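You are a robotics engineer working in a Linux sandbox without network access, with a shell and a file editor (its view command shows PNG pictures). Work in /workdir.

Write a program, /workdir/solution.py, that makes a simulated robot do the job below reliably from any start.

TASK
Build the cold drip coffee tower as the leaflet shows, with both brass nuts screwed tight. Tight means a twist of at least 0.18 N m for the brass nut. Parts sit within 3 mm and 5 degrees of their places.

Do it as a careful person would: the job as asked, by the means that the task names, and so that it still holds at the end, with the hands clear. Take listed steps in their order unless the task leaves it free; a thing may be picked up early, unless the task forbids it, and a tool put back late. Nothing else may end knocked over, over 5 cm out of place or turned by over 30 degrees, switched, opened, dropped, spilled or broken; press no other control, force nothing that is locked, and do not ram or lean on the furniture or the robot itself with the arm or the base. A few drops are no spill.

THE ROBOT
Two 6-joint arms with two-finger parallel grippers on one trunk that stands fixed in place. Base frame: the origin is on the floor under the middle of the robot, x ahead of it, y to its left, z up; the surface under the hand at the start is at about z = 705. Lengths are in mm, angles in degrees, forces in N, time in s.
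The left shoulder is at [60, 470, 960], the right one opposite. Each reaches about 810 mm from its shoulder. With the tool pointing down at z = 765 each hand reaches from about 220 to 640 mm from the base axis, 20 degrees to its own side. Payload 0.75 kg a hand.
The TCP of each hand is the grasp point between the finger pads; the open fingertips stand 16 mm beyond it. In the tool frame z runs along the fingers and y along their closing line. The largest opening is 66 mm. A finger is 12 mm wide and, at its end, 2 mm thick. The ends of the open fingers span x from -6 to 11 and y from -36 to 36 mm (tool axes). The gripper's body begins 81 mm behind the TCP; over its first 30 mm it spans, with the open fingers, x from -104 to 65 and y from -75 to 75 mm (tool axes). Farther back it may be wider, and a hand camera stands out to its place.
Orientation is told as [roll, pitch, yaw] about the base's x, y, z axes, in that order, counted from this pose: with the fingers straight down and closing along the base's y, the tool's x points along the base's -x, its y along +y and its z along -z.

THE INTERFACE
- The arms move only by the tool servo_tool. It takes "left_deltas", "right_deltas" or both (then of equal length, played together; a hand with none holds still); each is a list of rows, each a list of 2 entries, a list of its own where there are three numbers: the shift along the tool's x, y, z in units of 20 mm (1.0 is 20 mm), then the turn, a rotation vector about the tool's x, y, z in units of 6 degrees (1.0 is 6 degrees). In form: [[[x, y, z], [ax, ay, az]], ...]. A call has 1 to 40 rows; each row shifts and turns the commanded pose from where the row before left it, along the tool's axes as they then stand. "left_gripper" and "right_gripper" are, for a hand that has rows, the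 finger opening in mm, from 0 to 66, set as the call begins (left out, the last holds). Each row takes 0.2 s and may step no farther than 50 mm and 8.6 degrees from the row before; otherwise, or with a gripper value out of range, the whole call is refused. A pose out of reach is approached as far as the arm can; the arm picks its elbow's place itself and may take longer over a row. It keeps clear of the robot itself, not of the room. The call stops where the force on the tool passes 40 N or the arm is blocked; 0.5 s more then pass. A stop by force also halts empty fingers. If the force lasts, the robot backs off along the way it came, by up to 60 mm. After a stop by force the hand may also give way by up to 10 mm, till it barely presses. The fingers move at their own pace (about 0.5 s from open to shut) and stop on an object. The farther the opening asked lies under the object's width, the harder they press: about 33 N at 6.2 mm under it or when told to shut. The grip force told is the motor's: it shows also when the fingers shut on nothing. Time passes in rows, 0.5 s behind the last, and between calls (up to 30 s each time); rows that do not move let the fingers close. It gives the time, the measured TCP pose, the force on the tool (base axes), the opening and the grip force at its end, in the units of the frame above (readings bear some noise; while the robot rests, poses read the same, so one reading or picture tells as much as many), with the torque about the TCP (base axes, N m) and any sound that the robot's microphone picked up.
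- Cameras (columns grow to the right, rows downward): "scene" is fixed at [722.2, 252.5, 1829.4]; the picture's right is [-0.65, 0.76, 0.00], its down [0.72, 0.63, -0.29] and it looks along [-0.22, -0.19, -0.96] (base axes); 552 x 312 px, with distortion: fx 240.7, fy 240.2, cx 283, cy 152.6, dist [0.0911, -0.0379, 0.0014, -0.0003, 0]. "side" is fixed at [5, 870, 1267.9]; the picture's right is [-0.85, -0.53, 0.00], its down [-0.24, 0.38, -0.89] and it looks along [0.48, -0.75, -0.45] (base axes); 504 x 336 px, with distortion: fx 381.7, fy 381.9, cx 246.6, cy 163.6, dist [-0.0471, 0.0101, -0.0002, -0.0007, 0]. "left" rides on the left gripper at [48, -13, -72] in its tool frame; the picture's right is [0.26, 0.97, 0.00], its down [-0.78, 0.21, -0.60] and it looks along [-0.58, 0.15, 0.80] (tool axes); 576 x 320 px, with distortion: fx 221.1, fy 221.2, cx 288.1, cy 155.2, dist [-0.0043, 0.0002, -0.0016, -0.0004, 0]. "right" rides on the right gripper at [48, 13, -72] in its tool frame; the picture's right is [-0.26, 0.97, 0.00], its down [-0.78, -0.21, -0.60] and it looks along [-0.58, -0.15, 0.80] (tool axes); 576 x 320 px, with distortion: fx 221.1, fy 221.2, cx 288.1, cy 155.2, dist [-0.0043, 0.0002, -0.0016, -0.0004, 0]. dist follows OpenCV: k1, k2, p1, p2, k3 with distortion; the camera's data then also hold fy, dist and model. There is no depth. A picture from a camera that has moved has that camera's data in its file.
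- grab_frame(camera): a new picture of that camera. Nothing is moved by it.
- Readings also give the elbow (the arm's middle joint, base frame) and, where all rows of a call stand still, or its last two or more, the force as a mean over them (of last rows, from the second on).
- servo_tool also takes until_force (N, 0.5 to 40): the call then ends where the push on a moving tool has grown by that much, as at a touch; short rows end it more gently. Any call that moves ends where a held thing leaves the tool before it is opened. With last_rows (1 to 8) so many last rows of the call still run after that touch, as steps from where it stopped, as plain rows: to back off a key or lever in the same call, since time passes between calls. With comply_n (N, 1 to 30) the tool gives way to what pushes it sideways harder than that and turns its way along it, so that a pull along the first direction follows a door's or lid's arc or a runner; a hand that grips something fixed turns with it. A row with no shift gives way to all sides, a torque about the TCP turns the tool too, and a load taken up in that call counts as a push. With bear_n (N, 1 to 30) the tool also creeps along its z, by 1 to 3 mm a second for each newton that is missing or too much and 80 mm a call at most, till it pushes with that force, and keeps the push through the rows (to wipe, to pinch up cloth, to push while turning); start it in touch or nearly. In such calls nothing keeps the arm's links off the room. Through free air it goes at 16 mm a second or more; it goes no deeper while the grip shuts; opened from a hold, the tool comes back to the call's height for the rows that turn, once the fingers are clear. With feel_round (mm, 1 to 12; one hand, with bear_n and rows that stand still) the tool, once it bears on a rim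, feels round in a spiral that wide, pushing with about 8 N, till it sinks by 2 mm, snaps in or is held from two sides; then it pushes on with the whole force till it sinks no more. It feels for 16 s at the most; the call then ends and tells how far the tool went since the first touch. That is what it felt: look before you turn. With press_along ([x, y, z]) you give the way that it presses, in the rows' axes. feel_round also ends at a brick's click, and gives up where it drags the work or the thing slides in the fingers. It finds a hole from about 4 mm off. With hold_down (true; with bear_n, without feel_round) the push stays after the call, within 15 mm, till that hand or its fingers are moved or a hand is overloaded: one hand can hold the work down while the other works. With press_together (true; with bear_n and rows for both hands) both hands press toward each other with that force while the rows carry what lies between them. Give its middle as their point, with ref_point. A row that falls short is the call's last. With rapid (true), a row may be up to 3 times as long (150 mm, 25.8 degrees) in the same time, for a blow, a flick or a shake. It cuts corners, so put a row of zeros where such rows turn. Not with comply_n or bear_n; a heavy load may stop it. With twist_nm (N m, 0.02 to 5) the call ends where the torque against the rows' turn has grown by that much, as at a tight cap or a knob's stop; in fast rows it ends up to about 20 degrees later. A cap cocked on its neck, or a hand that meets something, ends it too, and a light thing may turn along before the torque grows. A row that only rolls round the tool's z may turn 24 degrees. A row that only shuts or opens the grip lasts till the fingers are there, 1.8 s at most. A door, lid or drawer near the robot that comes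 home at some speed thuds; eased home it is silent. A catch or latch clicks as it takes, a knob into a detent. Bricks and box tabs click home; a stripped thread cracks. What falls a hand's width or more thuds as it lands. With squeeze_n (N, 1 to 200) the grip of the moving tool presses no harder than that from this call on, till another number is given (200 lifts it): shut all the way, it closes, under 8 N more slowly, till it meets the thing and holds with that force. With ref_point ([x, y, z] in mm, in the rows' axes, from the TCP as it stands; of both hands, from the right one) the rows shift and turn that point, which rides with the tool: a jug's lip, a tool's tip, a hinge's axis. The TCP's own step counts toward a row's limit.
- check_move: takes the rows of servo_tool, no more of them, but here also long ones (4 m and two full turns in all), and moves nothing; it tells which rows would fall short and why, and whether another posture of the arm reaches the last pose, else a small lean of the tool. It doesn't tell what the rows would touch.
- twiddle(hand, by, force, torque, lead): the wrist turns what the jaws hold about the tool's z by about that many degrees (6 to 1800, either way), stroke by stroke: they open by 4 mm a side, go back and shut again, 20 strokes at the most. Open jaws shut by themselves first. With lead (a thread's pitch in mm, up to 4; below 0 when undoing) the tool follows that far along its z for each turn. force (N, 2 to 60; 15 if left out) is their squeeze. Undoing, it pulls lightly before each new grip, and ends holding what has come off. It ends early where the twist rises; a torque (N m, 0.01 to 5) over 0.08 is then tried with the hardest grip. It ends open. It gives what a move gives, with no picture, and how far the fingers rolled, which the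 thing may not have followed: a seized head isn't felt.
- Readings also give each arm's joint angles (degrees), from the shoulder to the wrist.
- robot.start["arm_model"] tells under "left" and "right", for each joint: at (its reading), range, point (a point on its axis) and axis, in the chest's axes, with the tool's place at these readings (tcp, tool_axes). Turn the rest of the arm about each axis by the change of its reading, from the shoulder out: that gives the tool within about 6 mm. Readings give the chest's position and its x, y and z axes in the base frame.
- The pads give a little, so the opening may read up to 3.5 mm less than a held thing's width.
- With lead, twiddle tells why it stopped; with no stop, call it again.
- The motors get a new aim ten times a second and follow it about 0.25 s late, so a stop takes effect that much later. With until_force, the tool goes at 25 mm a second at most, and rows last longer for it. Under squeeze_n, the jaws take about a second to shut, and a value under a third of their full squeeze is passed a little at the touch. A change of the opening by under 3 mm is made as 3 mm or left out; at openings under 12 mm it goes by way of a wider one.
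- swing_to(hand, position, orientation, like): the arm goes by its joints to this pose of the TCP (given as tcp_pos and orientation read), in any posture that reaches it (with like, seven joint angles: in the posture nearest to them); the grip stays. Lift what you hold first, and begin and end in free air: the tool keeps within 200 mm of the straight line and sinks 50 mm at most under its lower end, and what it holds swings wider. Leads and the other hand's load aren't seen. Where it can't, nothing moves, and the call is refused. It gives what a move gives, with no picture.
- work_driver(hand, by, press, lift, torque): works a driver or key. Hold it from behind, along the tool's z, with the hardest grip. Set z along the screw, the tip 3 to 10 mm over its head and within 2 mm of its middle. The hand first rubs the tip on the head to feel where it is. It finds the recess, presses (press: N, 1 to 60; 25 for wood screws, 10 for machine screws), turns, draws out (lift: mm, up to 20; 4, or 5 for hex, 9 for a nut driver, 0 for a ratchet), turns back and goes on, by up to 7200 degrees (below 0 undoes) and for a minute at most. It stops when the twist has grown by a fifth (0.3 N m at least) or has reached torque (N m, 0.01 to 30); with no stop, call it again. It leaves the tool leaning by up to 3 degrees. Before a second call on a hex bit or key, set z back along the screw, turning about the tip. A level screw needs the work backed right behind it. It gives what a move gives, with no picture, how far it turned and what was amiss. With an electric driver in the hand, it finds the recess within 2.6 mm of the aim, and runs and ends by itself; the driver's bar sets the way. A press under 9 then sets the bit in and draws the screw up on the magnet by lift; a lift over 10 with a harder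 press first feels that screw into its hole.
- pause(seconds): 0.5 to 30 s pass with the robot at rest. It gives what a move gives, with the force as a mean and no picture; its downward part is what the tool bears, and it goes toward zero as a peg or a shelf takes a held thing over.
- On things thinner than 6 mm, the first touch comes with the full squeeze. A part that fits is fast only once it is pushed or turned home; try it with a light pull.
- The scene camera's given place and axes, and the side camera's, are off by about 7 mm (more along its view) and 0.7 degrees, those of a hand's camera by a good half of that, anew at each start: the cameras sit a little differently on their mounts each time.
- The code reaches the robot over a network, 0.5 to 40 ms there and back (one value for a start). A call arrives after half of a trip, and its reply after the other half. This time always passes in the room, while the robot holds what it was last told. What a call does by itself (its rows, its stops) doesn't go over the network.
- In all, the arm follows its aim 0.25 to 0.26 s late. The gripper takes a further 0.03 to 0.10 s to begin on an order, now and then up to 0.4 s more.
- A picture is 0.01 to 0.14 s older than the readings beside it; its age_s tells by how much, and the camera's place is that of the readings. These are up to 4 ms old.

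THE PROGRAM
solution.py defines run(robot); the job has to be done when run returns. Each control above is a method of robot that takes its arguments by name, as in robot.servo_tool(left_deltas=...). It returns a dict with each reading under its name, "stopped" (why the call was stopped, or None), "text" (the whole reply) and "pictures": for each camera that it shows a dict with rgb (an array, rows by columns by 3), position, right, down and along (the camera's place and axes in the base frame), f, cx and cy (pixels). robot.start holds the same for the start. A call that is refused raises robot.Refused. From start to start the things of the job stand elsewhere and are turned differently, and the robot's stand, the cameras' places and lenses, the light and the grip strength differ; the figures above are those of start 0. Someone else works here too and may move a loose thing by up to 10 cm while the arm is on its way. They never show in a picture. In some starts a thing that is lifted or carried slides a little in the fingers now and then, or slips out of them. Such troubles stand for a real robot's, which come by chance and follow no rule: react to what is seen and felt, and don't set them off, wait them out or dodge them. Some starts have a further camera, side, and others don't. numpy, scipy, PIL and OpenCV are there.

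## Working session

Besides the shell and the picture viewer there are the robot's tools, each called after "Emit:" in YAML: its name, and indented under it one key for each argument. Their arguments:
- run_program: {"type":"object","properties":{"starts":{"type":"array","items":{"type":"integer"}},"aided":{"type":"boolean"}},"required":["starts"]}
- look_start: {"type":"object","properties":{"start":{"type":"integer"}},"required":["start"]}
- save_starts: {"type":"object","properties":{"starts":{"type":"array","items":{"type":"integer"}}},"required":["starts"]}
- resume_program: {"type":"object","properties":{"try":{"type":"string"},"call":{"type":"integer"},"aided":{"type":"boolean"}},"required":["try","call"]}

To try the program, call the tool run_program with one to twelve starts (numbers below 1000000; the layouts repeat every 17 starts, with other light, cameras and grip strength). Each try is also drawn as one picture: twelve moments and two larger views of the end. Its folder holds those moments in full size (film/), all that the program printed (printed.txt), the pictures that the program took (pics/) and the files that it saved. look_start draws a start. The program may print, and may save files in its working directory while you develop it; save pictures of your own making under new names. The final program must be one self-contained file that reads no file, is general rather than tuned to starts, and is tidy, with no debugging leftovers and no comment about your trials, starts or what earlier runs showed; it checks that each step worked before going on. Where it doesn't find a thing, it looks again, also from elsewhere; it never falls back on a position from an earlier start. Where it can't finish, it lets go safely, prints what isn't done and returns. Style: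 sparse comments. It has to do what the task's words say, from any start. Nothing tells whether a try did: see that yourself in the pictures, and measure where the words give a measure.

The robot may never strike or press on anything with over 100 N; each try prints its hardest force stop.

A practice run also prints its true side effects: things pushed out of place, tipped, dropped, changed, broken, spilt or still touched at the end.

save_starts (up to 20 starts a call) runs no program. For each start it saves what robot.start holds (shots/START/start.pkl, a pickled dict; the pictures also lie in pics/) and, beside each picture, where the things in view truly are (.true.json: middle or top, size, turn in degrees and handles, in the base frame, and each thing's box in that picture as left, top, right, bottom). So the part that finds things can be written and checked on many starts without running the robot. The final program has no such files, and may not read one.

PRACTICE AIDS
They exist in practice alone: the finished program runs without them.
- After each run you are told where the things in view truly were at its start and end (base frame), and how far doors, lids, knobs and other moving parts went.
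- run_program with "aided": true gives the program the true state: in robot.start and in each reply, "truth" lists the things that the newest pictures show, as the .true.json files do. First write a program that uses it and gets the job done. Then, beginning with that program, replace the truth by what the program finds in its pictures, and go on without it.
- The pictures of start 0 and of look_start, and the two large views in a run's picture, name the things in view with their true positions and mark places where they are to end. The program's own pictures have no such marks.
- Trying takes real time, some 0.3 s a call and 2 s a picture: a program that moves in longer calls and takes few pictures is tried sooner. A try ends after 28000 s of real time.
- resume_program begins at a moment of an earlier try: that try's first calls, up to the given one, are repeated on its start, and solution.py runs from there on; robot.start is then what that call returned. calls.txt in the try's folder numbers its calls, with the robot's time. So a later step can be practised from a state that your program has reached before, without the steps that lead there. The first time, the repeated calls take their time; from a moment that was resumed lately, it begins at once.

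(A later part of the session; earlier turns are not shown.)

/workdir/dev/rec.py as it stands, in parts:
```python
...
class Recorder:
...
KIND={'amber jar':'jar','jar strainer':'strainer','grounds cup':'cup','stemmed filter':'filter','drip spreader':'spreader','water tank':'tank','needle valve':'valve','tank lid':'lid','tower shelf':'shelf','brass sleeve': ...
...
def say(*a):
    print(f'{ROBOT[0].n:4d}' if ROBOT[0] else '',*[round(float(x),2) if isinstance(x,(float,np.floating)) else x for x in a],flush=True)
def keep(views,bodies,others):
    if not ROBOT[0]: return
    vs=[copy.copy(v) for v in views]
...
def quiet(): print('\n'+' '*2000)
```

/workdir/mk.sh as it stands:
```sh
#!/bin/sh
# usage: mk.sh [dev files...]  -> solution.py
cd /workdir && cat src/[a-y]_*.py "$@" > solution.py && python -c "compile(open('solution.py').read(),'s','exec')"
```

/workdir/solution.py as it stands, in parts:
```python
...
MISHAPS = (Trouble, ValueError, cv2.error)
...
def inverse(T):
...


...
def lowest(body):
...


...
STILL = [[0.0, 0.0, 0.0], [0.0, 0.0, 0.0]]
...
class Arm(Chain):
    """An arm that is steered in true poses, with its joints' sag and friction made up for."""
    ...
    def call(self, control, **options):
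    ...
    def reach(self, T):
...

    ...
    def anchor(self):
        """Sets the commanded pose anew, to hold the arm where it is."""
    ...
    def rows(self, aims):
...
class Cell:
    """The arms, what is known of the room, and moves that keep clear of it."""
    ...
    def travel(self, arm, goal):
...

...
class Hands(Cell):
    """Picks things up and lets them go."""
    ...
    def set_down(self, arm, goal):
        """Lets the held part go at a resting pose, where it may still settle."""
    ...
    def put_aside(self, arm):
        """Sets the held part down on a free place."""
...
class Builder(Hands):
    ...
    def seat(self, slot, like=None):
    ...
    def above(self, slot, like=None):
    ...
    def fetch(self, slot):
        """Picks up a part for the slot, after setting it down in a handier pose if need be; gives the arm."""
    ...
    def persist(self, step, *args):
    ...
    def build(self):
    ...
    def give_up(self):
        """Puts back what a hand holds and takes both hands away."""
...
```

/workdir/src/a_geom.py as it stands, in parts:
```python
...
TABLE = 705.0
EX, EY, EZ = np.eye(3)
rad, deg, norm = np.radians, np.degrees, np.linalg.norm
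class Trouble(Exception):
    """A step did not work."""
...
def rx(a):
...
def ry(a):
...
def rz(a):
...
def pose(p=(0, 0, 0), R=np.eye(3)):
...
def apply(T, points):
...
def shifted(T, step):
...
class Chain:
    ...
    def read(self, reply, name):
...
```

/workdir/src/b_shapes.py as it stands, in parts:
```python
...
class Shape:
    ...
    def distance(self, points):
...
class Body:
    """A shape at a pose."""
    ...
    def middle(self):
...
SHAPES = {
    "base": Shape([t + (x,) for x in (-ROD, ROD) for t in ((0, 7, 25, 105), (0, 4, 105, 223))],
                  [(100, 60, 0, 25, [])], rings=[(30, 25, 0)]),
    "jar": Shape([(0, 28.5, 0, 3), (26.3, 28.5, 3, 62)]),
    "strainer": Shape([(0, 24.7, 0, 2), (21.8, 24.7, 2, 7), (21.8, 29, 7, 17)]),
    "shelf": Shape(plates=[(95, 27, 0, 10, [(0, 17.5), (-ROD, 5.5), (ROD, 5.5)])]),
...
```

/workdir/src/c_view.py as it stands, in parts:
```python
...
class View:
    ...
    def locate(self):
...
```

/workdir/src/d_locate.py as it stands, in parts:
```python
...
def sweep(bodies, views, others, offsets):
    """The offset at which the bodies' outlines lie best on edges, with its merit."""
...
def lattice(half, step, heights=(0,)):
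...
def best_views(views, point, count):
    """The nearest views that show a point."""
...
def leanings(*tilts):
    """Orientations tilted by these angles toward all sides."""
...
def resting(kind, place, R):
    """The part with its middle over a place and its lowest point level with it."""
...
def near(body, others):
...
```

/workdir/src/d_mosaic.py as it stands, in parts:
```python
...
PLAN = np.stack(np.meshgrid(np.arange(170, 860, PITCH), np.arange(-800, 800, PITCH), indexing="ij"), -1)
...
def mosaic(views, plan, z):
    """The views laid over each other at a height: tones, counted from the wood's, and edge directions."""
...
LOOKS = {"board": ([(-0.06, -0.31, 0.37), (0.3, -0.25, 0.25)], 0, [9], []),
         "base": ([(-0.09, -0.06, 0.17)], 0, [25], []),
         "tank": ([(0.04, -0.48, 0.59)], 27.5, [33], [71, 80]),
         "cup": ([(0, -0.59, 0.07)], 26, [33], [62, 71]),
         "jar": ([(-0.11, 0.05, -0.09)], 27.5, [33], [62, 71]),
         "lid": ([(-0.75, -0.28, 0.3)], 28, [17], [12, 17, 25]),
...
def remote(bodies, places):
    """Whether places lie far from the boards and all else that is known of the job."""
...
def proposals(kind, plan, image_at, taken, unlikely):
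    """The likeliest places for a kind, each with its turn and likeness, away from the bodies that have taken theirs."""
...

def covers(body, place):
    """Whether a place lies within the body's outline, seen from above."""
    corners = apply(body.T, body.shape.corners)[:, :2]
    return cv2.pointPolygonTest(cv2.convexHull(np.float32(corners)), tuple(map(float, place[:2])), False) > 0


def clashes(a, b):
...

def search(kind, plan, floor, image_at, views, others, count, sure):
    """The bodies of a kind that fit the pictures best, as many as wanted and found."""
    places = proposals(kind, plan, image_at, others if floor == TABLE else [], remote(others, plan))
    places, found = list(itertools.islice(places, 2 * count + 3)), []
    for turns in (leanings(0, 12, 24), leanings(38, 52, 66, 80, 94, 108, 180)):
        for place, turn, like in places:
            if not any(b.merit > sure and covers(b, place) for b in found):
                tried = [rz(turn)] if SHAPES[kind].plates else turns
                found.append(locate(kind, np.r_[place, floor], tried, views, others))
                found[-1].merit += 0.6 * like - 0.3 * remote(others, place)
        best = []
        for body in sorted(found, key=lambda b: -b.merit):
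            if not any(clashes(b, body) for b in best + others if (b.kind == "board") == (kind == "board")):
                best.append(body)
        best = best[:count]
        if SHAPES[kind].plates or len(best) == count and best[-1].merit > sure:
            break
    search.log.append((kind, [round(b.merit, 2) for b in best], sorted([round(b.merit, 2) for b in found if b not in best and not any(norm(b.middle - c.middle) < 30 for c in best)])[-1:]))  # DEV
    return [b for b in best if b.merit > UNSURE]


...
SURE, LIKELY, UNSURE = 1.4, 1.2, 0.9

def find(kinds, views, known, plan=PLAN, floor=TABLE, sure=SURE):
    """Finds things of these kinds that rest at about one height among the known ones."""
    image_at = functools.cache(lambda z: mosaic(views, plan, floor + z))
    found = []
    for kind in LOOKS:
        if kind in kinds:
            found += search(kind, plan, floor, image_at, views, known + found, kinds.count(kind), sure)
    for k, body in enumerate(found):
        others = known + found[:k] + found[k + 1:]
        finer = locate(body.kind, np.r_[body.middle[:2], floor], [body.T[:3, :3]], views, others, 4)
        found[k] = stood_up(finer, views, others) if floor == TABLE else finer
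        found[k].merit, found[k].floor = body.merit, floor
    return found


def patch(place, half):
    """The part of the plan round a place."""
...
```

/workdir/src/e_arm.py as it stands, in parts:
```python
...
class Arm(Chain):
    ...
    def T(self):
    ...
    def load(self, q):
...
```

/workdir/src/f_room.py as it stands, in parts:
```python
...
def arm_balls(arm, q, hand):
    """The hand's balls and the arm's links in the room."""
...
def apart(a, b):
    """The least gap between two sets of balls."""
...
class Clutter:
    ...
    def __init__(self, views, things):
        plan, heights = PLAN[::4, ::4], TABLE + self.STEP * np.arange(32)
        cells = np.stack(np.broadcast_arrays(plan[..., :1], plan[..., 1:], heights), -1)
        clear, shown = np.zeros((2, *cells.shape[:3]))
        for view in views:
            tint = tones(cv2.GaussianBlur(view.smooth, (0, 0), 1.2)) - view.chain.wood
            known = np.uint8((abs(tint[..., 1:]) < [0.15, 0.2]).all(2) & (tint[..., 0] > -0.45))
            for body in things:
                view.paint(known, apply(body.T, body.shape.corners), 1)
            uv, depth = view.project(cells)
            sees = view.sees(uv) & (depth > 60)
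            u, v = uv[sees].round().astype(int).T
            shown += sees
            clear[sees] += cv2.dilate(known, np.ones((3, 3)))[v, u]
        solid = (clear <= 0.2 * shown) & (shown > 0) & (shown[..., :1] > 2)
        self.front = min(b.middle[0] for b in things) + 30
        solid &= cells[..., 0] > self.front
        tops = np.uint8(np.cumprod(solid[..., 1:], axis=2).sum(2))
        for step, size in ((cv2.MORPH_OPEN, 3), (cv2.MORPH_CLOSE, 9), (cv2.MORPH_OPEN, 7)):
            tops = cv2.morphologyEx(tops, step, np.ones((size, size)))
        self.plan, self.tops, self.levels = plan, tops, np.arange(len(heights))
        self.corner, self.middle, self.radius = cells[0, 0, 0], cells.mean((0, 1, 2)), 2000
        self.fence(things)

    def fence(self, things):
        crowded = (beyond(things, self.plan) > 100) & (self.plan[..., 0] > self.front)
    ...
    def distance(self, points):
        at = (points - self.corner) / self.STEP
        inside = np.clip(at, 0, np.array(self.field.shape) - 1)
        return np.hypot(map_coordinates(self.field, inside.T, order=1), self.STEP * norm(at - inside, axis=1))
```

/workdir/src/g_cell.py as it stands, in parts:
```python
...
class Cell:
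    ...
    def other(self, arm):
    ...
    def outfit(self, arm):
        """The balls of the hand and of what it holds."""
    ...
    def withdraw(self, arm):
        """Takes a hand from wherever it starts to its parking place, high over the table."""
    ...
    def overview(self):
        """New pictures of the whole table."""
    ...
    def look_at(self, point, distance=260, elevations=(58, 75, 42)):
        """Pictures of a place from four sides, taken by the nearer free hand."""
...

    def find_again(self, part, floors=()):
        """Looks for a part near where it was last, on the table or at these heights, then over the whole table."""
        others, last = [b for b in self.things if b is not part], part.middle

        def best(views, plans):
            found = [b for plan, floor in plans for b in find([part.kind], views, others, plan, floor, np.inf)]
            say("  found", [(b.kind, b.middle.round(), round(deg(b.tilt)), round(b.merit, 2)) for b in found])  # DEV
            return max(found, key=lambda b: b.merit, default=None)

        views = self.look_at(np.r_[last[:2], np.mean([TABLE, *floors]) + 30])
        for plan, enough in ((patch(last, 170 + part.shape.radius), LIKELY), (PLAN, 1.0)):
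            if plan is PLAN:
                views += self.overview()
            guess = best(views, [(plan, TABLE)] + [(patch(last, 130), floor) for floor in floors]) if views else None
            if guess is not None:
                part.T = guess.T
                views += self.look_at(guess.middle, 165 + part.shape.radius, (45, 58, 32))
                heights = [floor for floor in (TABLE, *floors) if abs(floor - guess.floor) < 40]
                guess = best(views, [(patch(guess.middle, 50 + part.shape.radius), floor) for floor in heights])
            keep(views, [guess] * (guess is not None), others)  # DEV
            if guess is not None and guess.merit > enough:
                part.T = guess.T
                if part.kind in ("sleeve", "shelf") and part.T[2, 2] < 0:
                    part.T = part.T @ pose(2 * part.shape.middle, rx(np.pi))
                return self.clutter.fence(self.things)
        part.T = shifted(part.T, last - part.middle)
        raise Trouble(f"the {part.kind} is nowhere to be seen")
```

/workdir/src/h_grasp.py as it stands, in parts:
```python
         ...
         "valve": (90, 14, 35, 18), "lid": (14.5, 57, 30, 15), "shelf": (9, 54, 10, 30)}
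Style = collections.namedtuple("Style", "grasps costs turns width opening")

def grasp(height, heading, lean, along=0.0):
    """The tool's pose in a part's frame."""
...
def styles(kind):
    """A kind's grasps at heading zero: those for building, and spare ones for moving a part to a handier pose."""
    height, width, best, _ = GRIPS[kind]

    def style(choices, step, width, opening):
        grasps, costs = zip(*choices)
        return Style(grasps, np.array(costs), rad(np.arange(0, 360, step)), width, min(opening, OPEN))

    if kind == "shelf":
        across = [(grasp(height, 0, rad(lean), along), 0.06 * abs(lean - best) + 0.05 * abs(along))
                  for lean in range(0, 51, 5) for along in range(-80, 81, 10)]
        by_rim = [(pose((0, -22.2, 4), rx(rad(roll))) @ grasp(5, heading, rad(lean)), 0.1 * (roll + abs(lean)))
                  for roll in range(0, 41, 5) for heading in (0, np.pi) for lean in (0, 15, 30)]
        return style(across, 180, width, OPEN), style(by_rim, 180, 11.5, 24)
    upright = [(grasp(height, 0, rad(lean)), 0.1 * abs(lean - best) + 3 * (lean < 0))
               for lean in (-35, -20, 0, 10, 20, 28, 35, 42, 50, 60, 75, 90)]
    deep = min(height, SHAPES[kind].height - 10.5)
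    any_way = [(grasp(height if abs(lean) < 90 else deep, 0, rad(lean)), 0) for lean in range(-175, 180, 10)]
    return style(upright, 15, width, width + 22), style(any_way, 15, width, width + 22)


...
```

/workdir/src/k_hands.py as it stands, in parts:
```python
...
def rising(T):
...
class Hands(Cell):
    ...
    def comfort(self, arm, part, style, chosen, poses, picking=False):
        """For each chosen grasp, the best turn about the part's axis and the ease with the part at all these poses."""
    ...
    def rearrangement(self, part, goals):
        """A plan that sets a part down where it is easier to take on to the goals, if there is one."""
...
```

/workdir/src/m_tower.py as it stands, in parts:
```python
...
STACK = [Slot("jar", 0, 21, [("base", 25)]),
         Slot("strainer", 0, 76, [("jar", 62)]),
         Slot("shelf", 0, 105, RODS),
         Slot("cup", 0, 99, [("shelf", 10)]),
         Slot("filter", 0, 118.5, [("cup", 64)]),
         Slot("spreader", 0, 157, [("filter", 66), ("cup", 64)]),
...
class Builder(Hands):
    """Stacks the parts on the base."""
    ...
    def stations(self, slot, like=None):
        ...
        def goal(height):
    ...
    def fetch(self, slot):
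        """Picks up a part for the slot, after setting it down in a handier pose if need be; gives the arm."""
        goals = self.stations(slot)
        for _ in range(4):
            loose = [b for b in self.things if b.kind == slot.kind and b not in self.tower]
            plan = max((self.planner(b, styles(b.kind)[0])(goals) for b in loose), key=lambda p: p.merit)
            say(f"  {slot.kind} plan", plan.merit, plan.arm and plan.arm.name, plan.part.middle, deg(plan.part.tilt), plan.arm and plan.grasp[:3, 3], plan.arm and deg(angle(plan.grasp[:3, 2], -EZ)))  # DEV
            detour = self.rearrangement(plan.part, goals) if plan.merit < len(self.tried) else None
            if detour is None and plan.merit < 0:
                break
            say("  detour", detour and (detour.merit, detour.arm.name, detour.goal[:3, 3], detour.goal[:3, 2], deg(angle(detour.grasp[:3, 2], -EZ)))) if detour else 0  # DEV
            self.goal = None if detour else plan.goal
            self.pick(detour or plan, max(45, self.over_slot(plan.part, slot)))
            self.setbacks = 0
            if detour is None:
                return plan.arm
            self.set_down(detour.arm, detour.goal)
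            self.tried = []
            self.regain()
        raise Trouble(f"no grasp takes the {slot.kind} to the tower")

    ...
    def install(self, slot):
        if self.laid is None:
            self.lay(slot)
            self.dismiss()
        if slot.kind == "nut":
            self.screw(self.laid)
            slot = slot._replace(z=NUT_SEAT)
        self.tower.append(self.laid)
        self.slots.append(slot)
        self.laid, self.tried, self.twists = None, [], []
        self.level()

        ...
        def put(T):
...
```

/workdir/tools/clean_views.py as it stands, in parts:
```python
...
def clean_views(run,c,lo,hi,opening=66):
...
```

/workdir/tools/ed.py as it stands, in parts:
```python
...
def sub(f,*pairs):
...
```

```bash
cd /workdir && cat > tools/t99.py <<'E'
exec(open('/workdir/tools/load.py').read())
for f in sorted(glob.glob('/workdir/shots/*/start.pkl'),key=lambda f:int(f.split('/')[-2])):
    S=pickle.load(open(f,'rb'));o=[]
    r=Recorder.__new__(Recorder);r.__dict__.update(start=S);c=Builder(r)
    for a in c.arms:
        P=[];a.anchor=lambda:None;a.follow=lambda p:P.extend(p)
        c.withdraw(a);qs=np.vstack([np.linspace(u,v,15) for u,v in zip([a.q]+P,P)])
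        B=np.array([arm_balls(a,q,c.outfit(a)) for q in qs]);b=c.other(a);O=arm_balls(b,b.q,c.outfit(b))
        low=(B[...,2]-B[...,3]);far=B[...,0]+B[...,3]>470
        o.append(f'n{len(P)} z0 {low[0].min():.0f} zmin {low.min():.0f} zfar {low[far].min() if far.any() else 0:.0f} other {apart(B[0],O):.0f}->{min(apart(x,O) for x in B):.0f} |')
        a.told=P[-1]
    print(f.split('/')[-2],*o)
E
python tools/t99.py
```

```text
0 n2 z0 944 zmin 944 zfar 1055 other 161->151 | n2 z0 1015 zmin 994 zfar 1146 other 506->506 |
1 n2 z0 961 zmin 961 zfar 1115 other 222->219 | n2 z0 1008 zmin 994 zfar 1119 other 687->687 |
2 n2 z0 936 zmin 936 zfar 1047 other 173->156 | n2 z0 1027 zmin 994 zfar 0 other 534->534 |
3 n2 z0 975 zmin 975 zfar 1124 other 170->167 | n2 z0 1022 zmin 994 zfar 1136 other 567->567 |
4 n2 z0 1022 zmin 994 zfar 1144 other 76->76 | n2 z0 1022 zmin 994 zfar 1144 other 482->482 |
5 n2 z0 1040 zmin 994 zfar 1158 other 259->259 | n2 z0 952 zmin 952 zfar 986 other 693->692 |
6 n2 z0 955 zmin 955 zfar 1066 other 157->156 | n2 z0 987 zmin 987 zfar 1116 other 424->424 |
7 n2 z0 1013 zmin 994 zfar 0 other 189->189 | n2 z0 985 zmin 985 zfar 1105 other 568->568 |
8 n2 z0 944 zmin 944 zfar 1056 other 136->134 | n2 z0 967 zmin 967 zfar 1079 other 533->533 |
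9 n2 z0 988 zmin 988 zfar 1123 other 173->173 | n2 z0 939 zmin 939 zfar 1121 other 589->587 |
10 n2 z0 996 zmin 994 zfar 1107 other 183->183 | n2 z0 1019 zmin 994 zfar 1141 other 471->471 |
11 n2 z0 945 zmin 945 zfar 1056 other 211->211 | n2 z0 938 zmin 938 zfar 1050 other 520->518 |
12 n2 z0 974 zmin 974 zfar 1085 other 247->247 | n2 z0 955 zmin 955 zfar 1122 other 445->444 |
13 n2 z0 1036 zmin 994 zfar 1156 other 213->213 | n2 z0 950 zmin 950 zfar 1051 other 632->630 |
14 n2 z0 909 zmin 909 zfar 1138 other 242->237 | n2 z0 943 zmin 943 zfar 1054 other 764->763 |
15 n2 z0 946 zmin 946 zfar 1058 other 187->174 | n2 z0 1036 zmin 994 zfar 0 other 532->532 |
16 n2 z0 939 zmin 939 zfar 1051 other 291->290 | n2 z0 952 zmin 952 zfar 952 other 759->758 |
86 n2 z0 957 zmin 957 zfar 1121 other 311->310 | n2 z0 968 zmin 968 zfar 968 other 750->749 |
99 n2 z0 974 zmin 974 zfar 1126 other 168->168 | n2 z0 951 zmin 951 zfar 0 other 690->689 |
500 n2 z0 955 zmin 955 zfar 1067 other 147->143 | n2 z0 1000 zmin 994 zfar 1136 other 502->502 |
501 n2 z0 1011 zmin 994 zfar 0 other 124->124 | n2 z0 1036 zmin 994 zfar 1152 other 502->502 |
502 n2 z0 988 zmin 988 zfar 1120 other 118->118 | n2 z0 988 zmin 988 zfar 1100 other 555->555 |
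503 n2 z0 945 zmin 945 zfar 1046 other 245->234 | n2 z0 1038 zmin 994 zfar 1158 other 435->435 |
504 n2 z0 1017 zmin 994 zfar 0 other 153->153 | n2 z0 1026 zmin 994 zfar 0 other 526->526 |
505 n2 z0 933 zmin 933 zfar 933 other 280->277 | n2 z0 983 zmin 983 zfar 1121 other 449->449 |
506 n2 z0 980 zmin 980 zfar 1124 other 166->166 | n2 z0 960 zmin 960 zfar 1072 other 562->562 |
507 n2 z0 1015 zmin 994 zfar 1169 other 220->220 | n2 z0 1032 zmin 994 zfar 1142 other 722->722 |
508 n2 z0 951 zmin 951 zfar 1062 other 175->167 | n2 z0 1018 zmin 994 zfar 0 other 508->508 |
509 n2 z0 961 zmin 961 zfar 1115 other 128->116 | n2 z0 1039 zmin 994 zfar 1150 other 579->579 |
510 n2 z0 959 zmin 959 zfar 1123 other 189->189 | n2 z0 950 zmin 950 zfar 1052 other 607->606 |
511 n2 z0 1008 zmin 994 zfar 1135 other 135->135 | n2 z0 1003 zmin 994 zfar 0 other 593->593 |
512 n2 z0 978 zmin 978 zfar 1121 other 207->207 | n2 z0 952 zmin 952 zfar 1063 other 611->610 |
513 n2 z0 941 zmin 941 zfar 1053 other 217->216 | n2 z0 963 zmin 963 zfar 1083 other 570->569 |
514 n2 z0 947 zmin 947 zfar 1059 other 242->241 | n2 z0 975 zmin 975 zfar 1086 other 560->560 |
515 n2 z0 1013 zmin 994 zfar 1134 other 170->170 | n2 z0 996 zmin 994 zfar 1107 other 641->641 |
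516 n2 z0 1003 zmin 994 zfar 1129 other 156->156 | n2 z0 999 zmin 994 zfar 1124 other 462->462 |
517 n2 z0 1016 zmin 994 zfar 1139 other 92->92 | n2 z0 982 zmin 982 zfar 1124 other 494->494 |
518 n2 z0 982 zmin 982 zfar 1120 other 118->118 | n2 z0 995 zmin 994 zfar 1107 other 558->558 |
519 n2 z0 1038 zmin 994 zfar 1156 other 272->272 | n2 z0 954 zmin 954 zfar 973 other 690->689 |
```

```bash
cd /workdir && rm -f v/*.png; cat tools/clean_views.py; python tools/t86b.py
```

```text
import json
def clean_cell(run,start):
    S=pickle.load(open(f'/workdir/shots/{start}/start.pkl','rb'));r=Recorder.__new__(Recorder);r.__dict__.update(start=S)
    return Builder(r)
def clean_views(run,c,lo,hi,opening=66):
    V=[]
    for f in sorted(glob.glob(f'/workdir/runs/{run}/pics/*.png')):
        n=int(os.path.basename(f).split('_')[0])
        if n==0 or not lo<=n<=hi: continue
        p=json.load(open(f[:-4]+'.json'));p['rgb']=cv2.imread(f)[:,:,::-1].copy();a=c.arms['right' in f]
        T=a.stand@inverse(a.told_stand)@camera_pose(p)@inverse(a.told_mount)
        V.append(View(p,a,a.ik(T),opening));V[-1].n=n
    return V
[263, 265, 267, 269, 273, 275, 277, 338, 340]
first [(array([660., 310.]), 0.69), (array([640., 312.]), 0.65), (array([638., 402.]), 0.64), (array([655., 398.]), 0.66), (array([552., 358.]), 0.82), (array([538., 370.]), 0.74), (array([690., 298.]), 0.69), (array([645., 295.]), 0.55), (array([678., 405.]), 0.64), (array([548., 185.]), 0.76)]
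[625.23 471.24 716.62] 106.02867685594029 [ 0.82  0.5  -0.28] 0.6164451766191542 190 0.7043030809495581 0.24554705619812012
[625.24 471.27 716.69] 105.9866083713108 [ 0.82  0.5  -0.28] 0.6260250286498947 192 0.7190383432088993 0.23633527755737305
all [(array([635., 312.]), 0.71), (array([635., 400.]), 0.66), (array([550., 358.]), 0.77), (array([652., 308.]), 0.69), (array([655., 398.]), 0.69), (array([690., 185.]), 0.82), (array([648., 230.]), 0.55), (array([540., 372.]), 0.73), (array([640., 190.]), 0.36), (array([640., 210.]), 0.4)]
[624.09 473.49 716.92] 105.52412320855186 [ 0.79  0.55 -0.27] 0.6457840542493478 476 0.9883671976646466 0.45572781562805176
[618.76 474.7  715.56] 110.07930512592685 [ 0.69  0.63 -0.34] 0.5659228564248041 478 0.8203430546790113 0.573519229888916
-48.660317869796934 [ 0.46 -0.76 -0.47] [-0.69 -0.63  0.34] [-99. -99. -98. -98. -98. -98. -98. -98. -98. -98. -98. -49.]
-2.603536432393775 [ 0.23 -0.11 -0.97] [-0.66 -0.75 -0.07] [-33. -17.  -8. -13. -13.  -6.  -4.  -8. -10. -99. -99. -99. -99. -99. -99. -99. -99. -98. -98. -98. -98. -98. -98. -98. -98. -98. -98. -48.  -8.  -3.  -7. -12. -12. -12.  -8. -19.]
None
```

View /workdir/v/a.png

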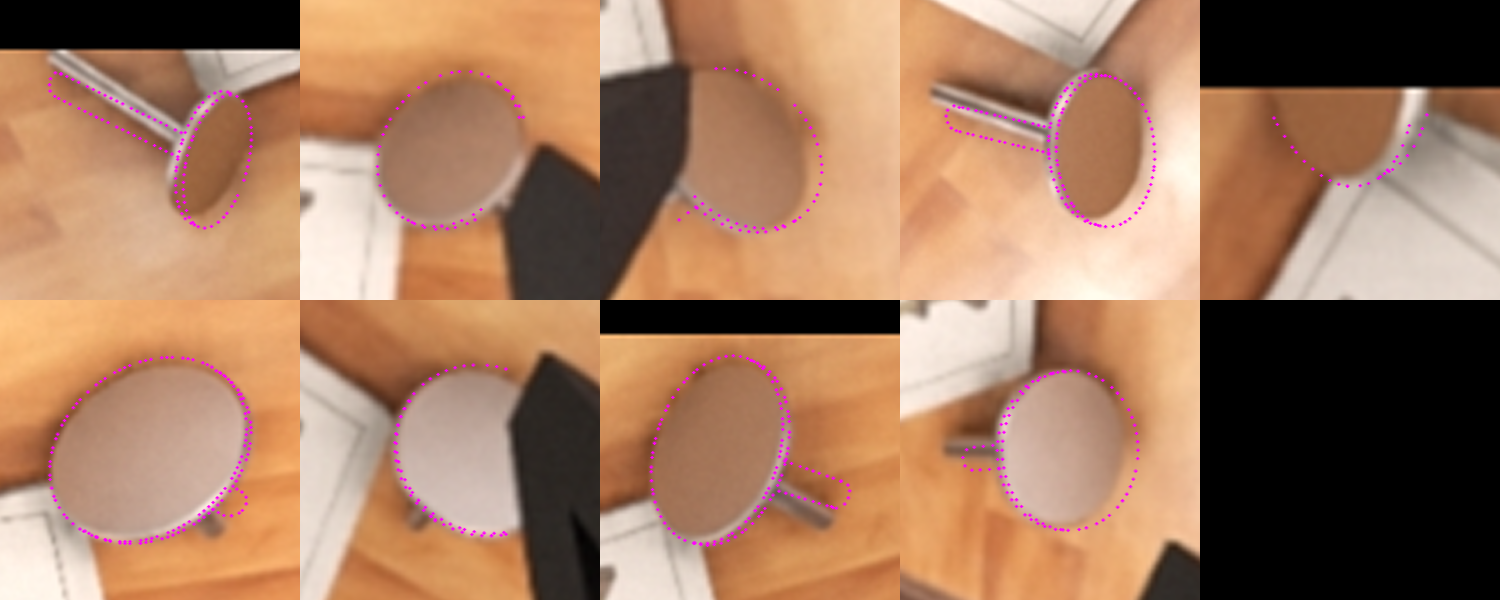

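View /workdir/v/b.png

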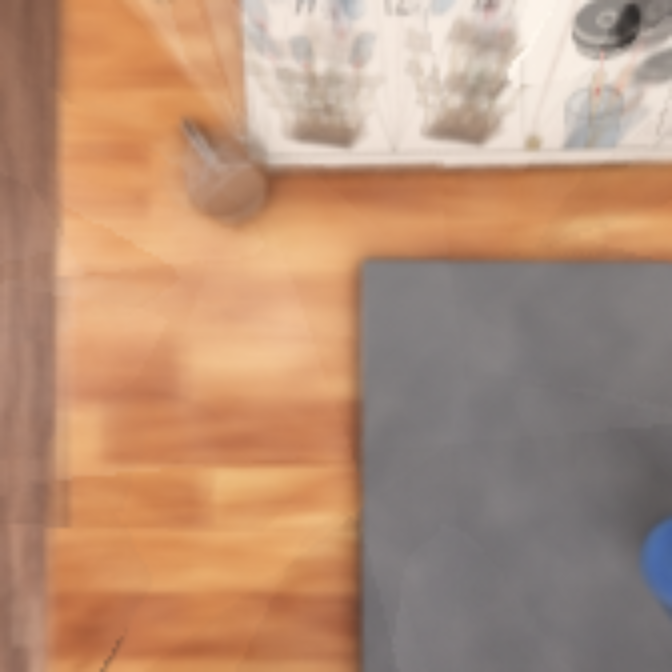

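```bash
cd /workdir && cat > tools/t86c.py <<'E'
exec(open('/workdir/tools/load.py').read());exec(open('/workdir/tools/clean_views.py').read())
c=load('ck/c86.pkl');f=[b for b in c.things if b.kind=='filter'][0];a=c.arms[0];others=[b for b in c.things if b is not f]
V=c.extra
def side_tilt(kind):
    s=SHAPES[kind];return min(range(80,112,2),key=lambda t:apply(resting(kind,np.zeros(3),ry(rad(t))),s.middle)[2])
print({k:side_tilt(k) for k in SHAPES})
def comb(kind,centre,half,views,others):
    trials=[];offsets=lattice(20,2,(0,9));turns=leanings(0,side_tilt(kind),180)
    for tile in centre+lattice(half,40):
        seen=best_views(views,tile+25*EZ,4)
        if not seen: continue
        blockers=near(Body(kind,resting(kind,tile,np.eye(3))),others)
        m,o,R=max(((*sweep([Body(kind,resting(kind,tile,R))],seen,blockers,offsets),R) for R in turns),key=lambda t:t[0])
        trials.append((m,tile+o*[1,1,0],R))
    return sorted(trials,key=lambda t:-t[0])
for W in (V[:4],V):
    t0=time.time();tr=comb('filter',np.array([513,395,TABLE]),200,W,others);print(time.time()-t0)
    for m,p,R in tr[:12]:
        b=locate('filter',p,[R],W,others,6)
        print(round(m,2),p,R[:,2],'->',b.middle,b.T[:3,2],round(b.score,2),b.seen,round(b.merit,2),'clutter',c.clutter.distance(b.middle[None]+10*EZ))
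E
python tools/t86c.py
```

```text
{'base': 96, 'jar': 90, 'strainer': 80, 'shelf': 110, 'cup': 90, 'filter': 106, 'spreader': 80, 'sleeve': 90, 'nut': 90, 'tank': 90, 'valve': 90, 'lid': 80, 'board': 110}
8.137787342071533
0.52 [625. 469. 705.] [ 0.84  0.46 -0.28] -> [625.29 471.34 716.56] [ 0.82  0.5  -0.28] 0.63 221 0.76 clutter [32.08]
0.4 [377. 185. 705.] [0. 0. 1.] -> [376.19 181.52 748.42] [0.   0.09 1.  ] 0.46 49 0.27 clutter [254.29]
0.38 [709. 569. 705.] [-0.95  0.12 -0.28] -> [704.47 569.3  718.84] [-0.96  0.17 -0.2 ] 0.5 89 0.38 clutter [0.]
0.37 [357. 177. 705.] [-0.78 -0.57 -0.28] -> [357.19 172.26 723.99] [-0.79 -0.53 -0.31] 0.53 10 0.03 clutter [272.97]
0.36 [673. 473. 705.] [ 0.06  0.96 -0.28] -> [672.2  473.89 727.97] [ 0.1   0.96 -0.25] 0.45 64 0.27 clutter [29.85]
0.34 [731. 343. 705.] [ 0.06 -0.96 -0.28] -> [735.2  340.39 723.16] [ 0.05 -0.97 -0.22] 0.47 132 0.44 clutter [0.]
0.32 [587. 539. 705.] [ 0.06 -0.96 -0.28] -> [587.29 538.01 719.28] [ 0.02 -0.96 -0.28] 0.37 269 0.45 clutter [0.]
0.32 [701. 283. 705.] [ 0.3   0.91 -0.28] -> [699.02 286.22 722.52] [ 0.33  0.92 -0.22] 0.48 53 0.25 clutter [0.]
0.32 [693. 569. 705.] [-0.95  0.12 -0.28] -> [694.24 569.23 719.12] [-0.96  0.18 -0.22] 0.41 113 0.36 clutter [0.]
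0.32 [401. 227. 705.] [ 0.  0. -1.] -> [400.4  229.08 746.35] [ 0.01 -0.02 -1.  ] 0.27 171 0.26 clutter [229.6]
0.31 [361. 415. 705.] [-0.18  0.94 -0.28] -> [362.1  414.02 727.67] [-0.12  0.95 -0.29] 0.41 144 0.4 clutter [85.98]
0.31 [681. 309. 705.] [ 0.96  0.   -0.28] -> [680.31 308.61 717.89] [ 0.96  0.03 -0.28] 0.43 48 0.2 clutter [0.]
11.439634323120117
0.7 [623. 469. 705.] [ 0.84  0.46 -0.28] -> [625.07 471.74 716.55] [ 0.82  0.5  -0.27] 0.61 506 0.95 clutter [32.51]
0.43 [613. 481. 705.] [ 0.52  0.81 -0.28] -> [615.98 477.69 717.  ] [ 0.62  0.73 -0.3 ] 0.49 520 0.76 clutter [40.5]
0.4 [619. 253. 705.] [ 0.3   0.91 -0.28] -> [619.29 252.19 717.66] [ 0.21  0.94 -0.27] 0.44 304 0.59 clutter [10.71]
0.4 [377. 185. 705.] [0. 0. 1.] -> [376.15 181.57 748.42] [0.   0.09 1.  ] 0.46 49 0.28 clutter [254.32]
0.39 [701. 283. 705.] [ 0.3   0.91 -0.28] -> [696.97 287.4  722.93] [ 0.33  0.92 -0.2 ] 0.44 172 0.47 clutter [0.]
0.39 [619. 215. 705.] [ 0.3   0.91 -0.28] -> [619.11 220.63 718.81] [ 0.23  0.92 -0.3 ] 0.46 220 0.55 clutter [10.89]
0.37 [357. 177. 705.] [-0.78 -0.57 -0.28] -> [357.19 172.26 723.99] [-0.79 -0.53 -0.31] 0.53 10 0.03 clutter [272.97]
0.37 [663. 337. 705.] [ 0.3  -0.91 -0.28] -> [670.   336.99 727.64] [ 0.33 -0.92 -0.2 ] 0.35 483 0.51 clutter [0.]
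0.35 [691. 223. 705.] [ 0.93 -0.24 -0.28] -> [687.09 224.04 726.94] [ 0.92 -0.27 -0.28] 0.3 224 0.34 clutter [0.]
0.34 [685. 215. 705.] [ 0.84 -0.46 -0.28] -> [683.37 218.55 727.57] [ 0.85 -0.44 -0.28] 0.31 210 0.34 clutter [0.]
0.34 [667. 377. 705.] [ 0.3   0.91 -0.28] -> [664.61 376.35 722.45] [ 0.34  0.9  -0.29] 0.3 517 0.45 clutter [0.]
0.34 [667. 313. 705.] [ 0.96  0.   -0.28] -> [669.47 311.21 727.67] [ 0.97  0.01 -0.23] 0.34 290 0.43 clutter [0.]
```

```bash
cd /workdir && python - <<'E'
exec(open('tools/ed.py').read())
sub('src/d_mosaic.py','''def covers(body, place):''','''def combed(kind, plan, floor, views, others, unlikely):
    """Proposals by edges alone, for a part that has fallen over and mirrors what lies round it."""
    shape, offsets, trials = SHAPES[kind], lattice(20, 2, (0, 9)), []
    side = min(range(90, 112, 2), key=lambda tilt: apply(resting(kind, np.zeros(3), ry(rad(tilt))), shape.middle)[2])
    turns = [rz(a) for a in rad(np.arange(0, 180, 5))] if shape.plates else leanings(0, side, 180)
    for tile in plan[8::16, 8::16][~unlikely[8::16, 8::16]]:
        bodies = [Body(kind, resting(kind, np.r_[tile, floor], R)) for R in turns]
        seen, blockers = best_views(views, bodies[0].middle, 4), near(bodies[0], others)
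        if seen:
            merit, offset, body = max(((*sweep([b], seen, blockers, offsets), b) for b in bodies), key=lambda t: t[0])
            body.T = shifted(body.T, offset)
            if not any(clashes(body, b) for b in blockers):
                trials.append((merit, body))
    return [(b.middle[:2], np.arctan2(b.T[1, 0], b.T[0, 0]), 0.6) for _, b in sorted(trials, key=lambda t: -t[0])]


def covers(body, place):''',
'''def search(kind, plan, floor, image_at, views, others, count, sure):
    """The bodies of a kind that fit the pictures best, as many as wanted and found."""
    places = proposals(kind, plan, image_at, others if floor == TABLE else [], remote(others, plan))
    places, found = list(itertools.islice(places, 2 * count + 3)), []
''','''def search(kind, places, floor, views, others, count, sure, unlikely):
    """The bodies of a kind that fit the pictures best at the proposed places, as many as wanted and found."""
    places, found, best = list(itertools.islice(places, 2 * count + 3)), [], []
''',
'0.6 * like - 0.3 * remote(others, place)','0.6 * like - 0.3 * unlikely(place)',
'''def find(kinds, views, known, plan=PLAN, floor=TABLE, sure=SURE):
    """Finds things of these kinds that rest at about one height among the known ones."""
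    image_at = functools.cache(lambda z: mosaic(views, plan, floor + z))
    found = []
    for kind in LOOKS:
        if kind in kinds:
            found += search(kind, plan, floor, image_at, views, known + found, kinds.count(kind), sure)
''','''def find(kinds, views, known, plan=PLAN, floor=TABLE, sure=SURE, clutter=None, by_edges=False):
    """Finds things of these kinds that rest at about one height among the known ones."""
    image_at = functools.cache(lambda z: mosaic(views, plan, floor + z))
    found = []

    def unlikely(places):
        return remote(known + found, places) | (clutter is not None and clutter.covers(places))

    for kind in [kind for kind in LOOKS if kind in kinds]:
        others = known + found
        if by_edges:
            places = combed(kind, plan, floor, views, others, clutter.covers(plan))
        else:
            places = proposals(kind, plan, image_at, others if floor == TABLE else [], unlikely(plan))
        found += search(kind, places, floor, views, others, kinds.count(kind), sure, unlikely)
''')
sub('src/f_room.py','''        self.fence(things)

''','''        self.allowance = 0.0
        self.fence(things)

    def covers(self, places):
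        at = np.moveaxis((places - self.corner[:2]) / self.STEP, -1, 0)
        return map_coordinates(self.tops, at.reshape(2, -1), order=0).reshape(at.shape[1:]) > 0

''','''        return np.hypot(map_coordinates(self.field, inside.T, order=1), self.STEP * norm(at - inside, axis=1))''',
'''        gap = np.hypot(map_coordinates(self.field, inside.T, order=1), self.STEP * norm(at - inside, axis=1))
        return gap + self.allowance''')
put('src/g_cell.py','find_again','''    def sightings(self, part, floors):
        """Ever wider searches for a part, by its tones and by its edges; each guess is checked from close by."""
        others, last, r = [b for b in self.things if b is not part], part.middle, part.shape.radius

        def best(plans, by_edges):
            found = [b for plan, floor in plans if views
                     for b in find([part.kind], views, others, plan, floor, np.inf, self.clutter, by_edges)]
            say("  found", by_edges, [(b.kind, b.middle.round(), round(deg(b.tilt)), round(b.merit, 2)) for b in found])  # DEV
            return max(found, key=lambda b: b.merit, default=None)

        views = self.look_at(np.r_[last[:2], np.mean([TABLE, *floors]) + 30])
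        for plan in (patch(last, 170 + r), PLAN):
            if plan is PLAN:
                views += self.overview()
            for by_edges in (False, True):
                guess = best([(plan, TABLE)] + [(patch(last, 130), floor) for floor in floors], by_edges)
                if guess is not None:
                    part.T = guess.T
                    views += self.look_at(guess.middle, 165 + r, (45, 58, 32))
                    heights = [floor for floor in (TABLE, *floors) if abs(floor - guess.floor) < 40]
                    guess = best([(patch(guess.middle, 50 + r), floor) for floor in heights], by_edges)
                keep(views, [guess] * (guess is not None), others)  # DEV
                if guess is not None:
                    yield guess

    def find_again(self, part, floors=()):
        """Looks for a part near where it was last, on the table or at these heights, then over the whole table."""
        last, guesses = part.T, []
        for guess in self.sightings(part, floors):
            guesses.append(guess)
            if guess.merit > LIKELY:
                break
        guess = max(guesses, key=lambda b: b.merit, default=None)
        if guess is None or guess.merit < 1:
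            part.T = last
            raise Trouble(f"the {part.kind} is nowhere to be seen")
        part.T = guess.T
        if part.kind in ("sleeve", "shelf") and part.T[2, 2] < 0:
            part.T = part.T @ pose(2 * part.shape.middle, rx(np.pi))
        self.clutter.fence(self.things)
''')
sub('src/m_tower.py','''            if detour is None and plan.merit < 0:
                break
''','''            if detour is None and plan.merit < 0:
                # The clutter's map errs on the safe side; and the part may lie otherwise than it seemed.
                self.clutter.allowance = min(self.clutter.allowance + 5, 15)
                self.lost.append(plan.part)
                break
''','''        self.laid, self.tried, self.twists = None, [], []
''','''        self.laid, self.tried, self.twists, self.clutter.allowance = None, [], [], 0.0
''')
sub('src/h_grasp.py','''    any_way = [(grasp(height if abs(lean) < 90 else deep, 0, rad(lean)), 0) for lean in range(-175, 180, 10)]
''','''    any_way = [(grasp(height if abs(lean) < 90 else deep, 0, rad(lean)), 0) for lean in range(-175, 180, 10)]
    any_way += [(grasp(low, 0, rad(lean)), 1) for low in LOW_GRIPS.get(kind, ()) for lean in range(-175, 180, 10)]
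''','''Style = collections''','''LOW_GRIPS = {"filter": (34,), "sleeve": (24, 42), "jar": (24,), "cup": (32,), "tank": (34,)}
Style = collections''')
E
cat > tools/t86d.py <<'E'
exec(open('/workdir/tools/load.py').read());exec(open('/workdir/tools/clean_views.py').read())
c=load('ck/c86.pkl');c.clutter.allowance=0;f=[b for b in c.things if b.kind=='filter'][0];a=c.arms[0];others=[b for b in c.things if b is not f]
V=c.extra;print(f.middle)
it=iter([V[:4],V[4:7],V[7:],[],[],[]])
c.look_at=lambda *a,**k:next(it);c.overview=lambda:[]
t0=time.time();c.find_again(f);print(f.middle,f.T[:3,2],time.time()-t0)
for al in(0,5,10,15):
    c.clutter.allowance=al;t0=time.time()
    st=styles('filter')[1];t,m=c.comfort(a,f,st,np.arange(len(st.grasps)),rising(f.T),True)
    d=c.rearrangement(f,c.stations(STACK[4]));print(al,m.max(),m.argmax(),d and (d.merit,d.goal[:3,3],d.goal[:3,2],(f.T@d.grasp)[:3,2]),time.time()-t0)
E
python tools/t86d.py
```

```text
[634.52 400.35 748.33]
   found False [('filter', array([529., 380., 725.]), 92, np.float64(0.93))]
   found False [('filter', array([531., 380., 723.]), 97, np.float64(0.98))]
   found True [('filter', array([624., 474., 717.]), 105, np.float64(1.28))]
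   found True [('filter', array([624., 474., 717.]), 105, np.float64(1.36))]
[624.24 473.63 716.84] [ 0.79  0.56 -0.26] 22.92021608352661
0 3.0866752579985466 39 (np.float64(3.0866752579985466), array([445.89, 343.47, 737.  ]), array([-0.71, -0.71,  0.  ]), array([ 0.62,  0.24, -0.74])) 0.6445059776306152
5 5.452186725207774 69 (np.float64(5.452186725207774), array([445.89, 343.47, 737.  ]), array([-0.71, -0.71,  0.  ]), array([ 0.63,  0.43, -0.65])) 1.0861680507659912
10 8.222827875674023 69 (np.float64(8.222827875674023), array([445.89, 343.47, 737.  ]), array([-0.71, -0.71,  0.  ]), array([ 0.63,  0.43, -0.65])) 1.9344689846038818
15 8.23159109772455 69 (np.float64(7.779408324198204), array([399.22, 296.8 , 737.  ]), array([0.71, 0.71, 0.  ]), array([ 0.53,  0.35, -0.77])) 2.2393605709075928
```

```bash
cd /workdir && cat > dev/stub.py <<'E'
exec(compile(open('/workdir/dev/stress.py').read(),'stress','exec'))
E
cat > dev/stress.py <<'E'
MODE='virtual'
DROP={'rows':None,'budget':0,'where':None};SEEN={}
_play,_pick,_find_again,_look=Arm.play,Hands.pick,Cell.find_again,Arm.look
def look(self):
    v=_look(self)
    for t in ROBOT[0].truth:
        if t['name'] in KIND: SEEN[KIND[t['name']],tuple(np.round(np.array(t['centre'])/6))]=t
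    return v
def let_fall(self,rows,k):
    DROP['rows']=DROP['where']=None;DROP['budget']-=1;part=self.held;key=self.name+'_deltas'
    if k: _play(self,rows[:k])
    part.T=self.T@self.hold;high=lowest(part)-TABLE-9
    if high>22 and DROP.get('tilt',True): self.call('servo_tool',**{key:[[[0,0,0],[0,RNG.uniform(-1.4,1.4),0]]]})
    self.call('servo_tool',**{key:rows[k:k+2] or [STILL],self.name+'_gripper':min(66.,self.opening+5)})
    self.call('servo_tool',**{key:[STILL]*4,self.name+'_gripper':0.})
    self.anchor();say('>> DROP',part.kind,part.middle.round(),'height',round(high),'opening',self.opening);SEEN.clear()
    raise Trouble('dropped on purpose')
def play(self,rows,**options):
    if DROP['rows'] is not None and self.held is not None and not options:
        if DROP['rows']<len(rows): let_fall(self,rows,DROP['rows'])
        DROP['rows']-=len(rows)
    return _play(self,rows,**options)
def pick(self,plan,lift=45.):
    DROP['rows']=None
    if DROP['budget']>0 and MODE=='virtual': DROP['rows']=int(RNG.choice([RNG.integers(4,7),RNG.integers(7,14)],p=[.55,.45]))
    return _pick(self,plan,lift)
def find_again(self,part,floors=()):
    SEEN.clear();t0=_time.process_time()
    try: return _find_again(self,part,floors)
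    finally:
        T=[t for (k,_),t in SEEN.items() if k==part.kind and not any(b is not part and b.kind in(k,'done') and norm(b.middle-t['centre'])<8 for b in self.things)]
        t=min(T,key=lambda t:norm(t['centre']-part.middle),default=None)
        say('>> FOUND',part.kind,part.middle.round(),'tilt',round(deg(part.tilt)),'TRUE',t and (t['centre'],t['tilt']),'err',t and round(norm(t['centre']-part.middle)),'cpu',round(_time.process_time()-t0))
Arm.play,Hands.pick,Cell.find_again,Arm.look=play,pick,find_again,look
def virtual(self,slot):
    arm=next((a for a in self.arms if a.held is not None),None) or self.fetch(slot)
    if DROP['rows'] is not None:
        self.travel(arm,arm.reach(self.above(slot,self.goal)@inverse(arm.hold)))
    DROP['rows']=None;part=arm.held
    say('>> FETCHED',slot.kind)
    try: self.put_aside(arm)
    except Trouble as t:
        say('>> (no place)',t)
        if arm.held is not None:
            G=self.tried[-1];self.set_down(arm,G@arm.hold)
    self.lost=[];part.kind='done'
def run(robot):
    global RNG
    RNG=np.random.default_rng(int(abs(robot.start['left_tcp_pos'][0]*10+robot.start['right_tcp_pos'][2]*1000)))
    robot=ROBOT[0]=Recorder(robot);cell=Builder(robot)
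    try:
        Builder.go_on=lambda self:None;cell.build();Builder.resight=lambda self:None
        for slot in STACK:
            DROP['budget']=1;say('>> SLOT',slot.kind)
            try: cell.persist(virtual,cell,slot)
            except MISHAPS as t:
                say('>> FAILED',slot.kind,t);DROP['rows']=None;DROP['budget']=0;cell.give_up()
                bad=cell.lost or [b for b in cell.things if b.kind==slot.kind][:1]
                for b in bad: b.kind='done'
                cell.lost=[]
                if any(a.held is not None for a in cell.arms): break
            ghost=Body(slot.kind,cell.seat(slot));cell.tower.append(ghost);cell.slots.append(slot);cell.fixtures.append(ghost)
            cell.tried,cell.laid,cell.clutter.allowance=[],None,0.
        print('DONE',robot.t)
    except Exception: traceback.print_exc(file=sys.stdout)
    quiet()
E
sed -i 's/^def virtual(self,slot):/SHAPES["done"]=SHAPES["nut"]\ndef virtual(self,slot):/' dev/stress.py
./mk.sh dev/rec.py dev/stub.py && python -c "
exec(open('solution.py').read());print(run,MODE)"; grep -n "\.kind" src/*.py | grep -v "^src/m_tower" | cut -c1-170
```

```text
<function run at 0x7fa5d2da3240> virtual
src/b_shapes.py:127:        self.kind, self.shape, self.T = kind, shape or SHAPES[kind], T
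src/d_locate.py:63:    return [b for b in others if b.kind != "board" and norm((b.middle - body.middle)[:2]) < 90 + b.shape.radius]
src/d_mosaic.py:113:    return sum(b.kind == "board" for b in bodies) > 1 and beyond(bodies, places) > 130
src/d_mosaic.py:134:        if not any(covers(b, plan[k]) for b in taken if b.kind != "board" or kind == "board"):
src/d_mosaic.py:169:    raised = body.kind not in ("base", "board") and any(covers(b, body.middle) for b in others if b.kind == "board")
src/d_mosaic.py:170:    level = Body(body.kind, pose([*body.middle[:2], TABLE + 9 * raised], levelled(body.T)[:3, :3]))
src/d_mosaic.py:187:            if not any(clashes(b, body) for b in best + others if (b.kind == "board") == (kind == "board")):
src/d_mosaic.py:217:        finer = locate(body.kind, np.r_[body.middle[:2], floor], [body.T[:3, :3]], views, others, 4)
src/g_cell.py:170:        sockets = [Body("socket", b.T, SOCKETS[b.kind]) for b in self.things if b.kind in SOCKETS and b.tilt < rad(8)]
src/g_cell.py:176:        say("  seek", [(b.kind, b.middle.round(), round(deg(b.tilt)), round(b.merit, 2)) for b in found if len(kinds) < 5 or b.merit < 1.5])  # DEV
src/g_cell.py:183:        self.things += [b for b in find([b.kind for b in doubtful], self.views, self.things) if b.merit > LIKELY]
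src/g_cell.py:184:        say("  again", [(b.kind, b.middle.round(), round(deg(b.tilt)), round(b.merit, 2)) for b in self.things if b not in found])  # DEV
src/g_cell.py:189:            missing = list((collections.Counter(kinds) - collections.Counter(b.kind for b in self.things)).elements())
src/g_cell.py:205:                     for b in find([part.kind], views, others, plan, floor, np.inf, self.clutter, by_edges)]
src/g_cell.py:206:            say("  found", by_edges, [(b.kind, b.middle.round(), round(deg(b.tilt)), round(b.merit, 2)) for b in found])  # DEV
src/g_cell.py:234:            raise Trouble(f"the {part.kind} is nowhere to be seen")
src/g_cell.py:236:        if part.kind in ("sleeve", "shelf") and part.T[2, 2] < 0:
src/k_hands.py:24:                                                       bodies, Body(part.kind, T), reserve=not picking))
src/k_hands.py:59:             freedom([part], (0, 0, 0), (3 if loose else 0.5,) * 2 + (1.5 * (part.kind == "shelf"),), axes)],
src/k_hands.py:61:        say("    refit", part.kind, part.middle - apply(before, part.shape.middle), round(part.score, 2), part.seen)  # DEV
src/k_hands.py:77:            raise Trouble(f"the {part.kind} is not where it was")
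src/k_hands.py:82:            raise Trouble(f"the hand is not over the {part.kind}")
src/k_hands.py:93:            raise Trouble(f"the hand does not get to the {part.kind}")
src/k_hands.py:94:        arm.grip(0, 8, squeeze_n=GRIPS[part.kind][3])
src/k_hands.py:97:            raise Trouble(f"the fingers missed the {part.kind}")
src/k_hands.py:106:            raise Trouble(f"the {part.kind} does not come up freely")
src/k_hands.py:126:        places = [np.r_[apply(b.T, p)[:2], TABLE + 9] for b in self.things if b.kind == "board"
src/k_hands.py:129:        bodies = [b for b in self.obstacles(part) if b.kind != "board"]
src/k_hands.py:143:        if part.kind == "shelf":
src/k_hands.py:148:            tiers = [[np.eye(3)] * (part.kind != "valve")] + [[rz(a) @ side for a in headings] for side in sides]
src/k_hands.py:151:            poses = [resting(part.kind, place, R) for R in turns]
src/k_hands.py:156:        start, (usual, spare) = part.T, styles(part.kind)
src/k_hands.py:175:        raise Trouble(f"there is no place for the {arm.held.kind}")
src/y_run.py:9:        print(f"Stopped: {trouble}. Not done: " + (", ".join(s.kind for s in STACK[len(builder.slots):]) or "parking"))
```

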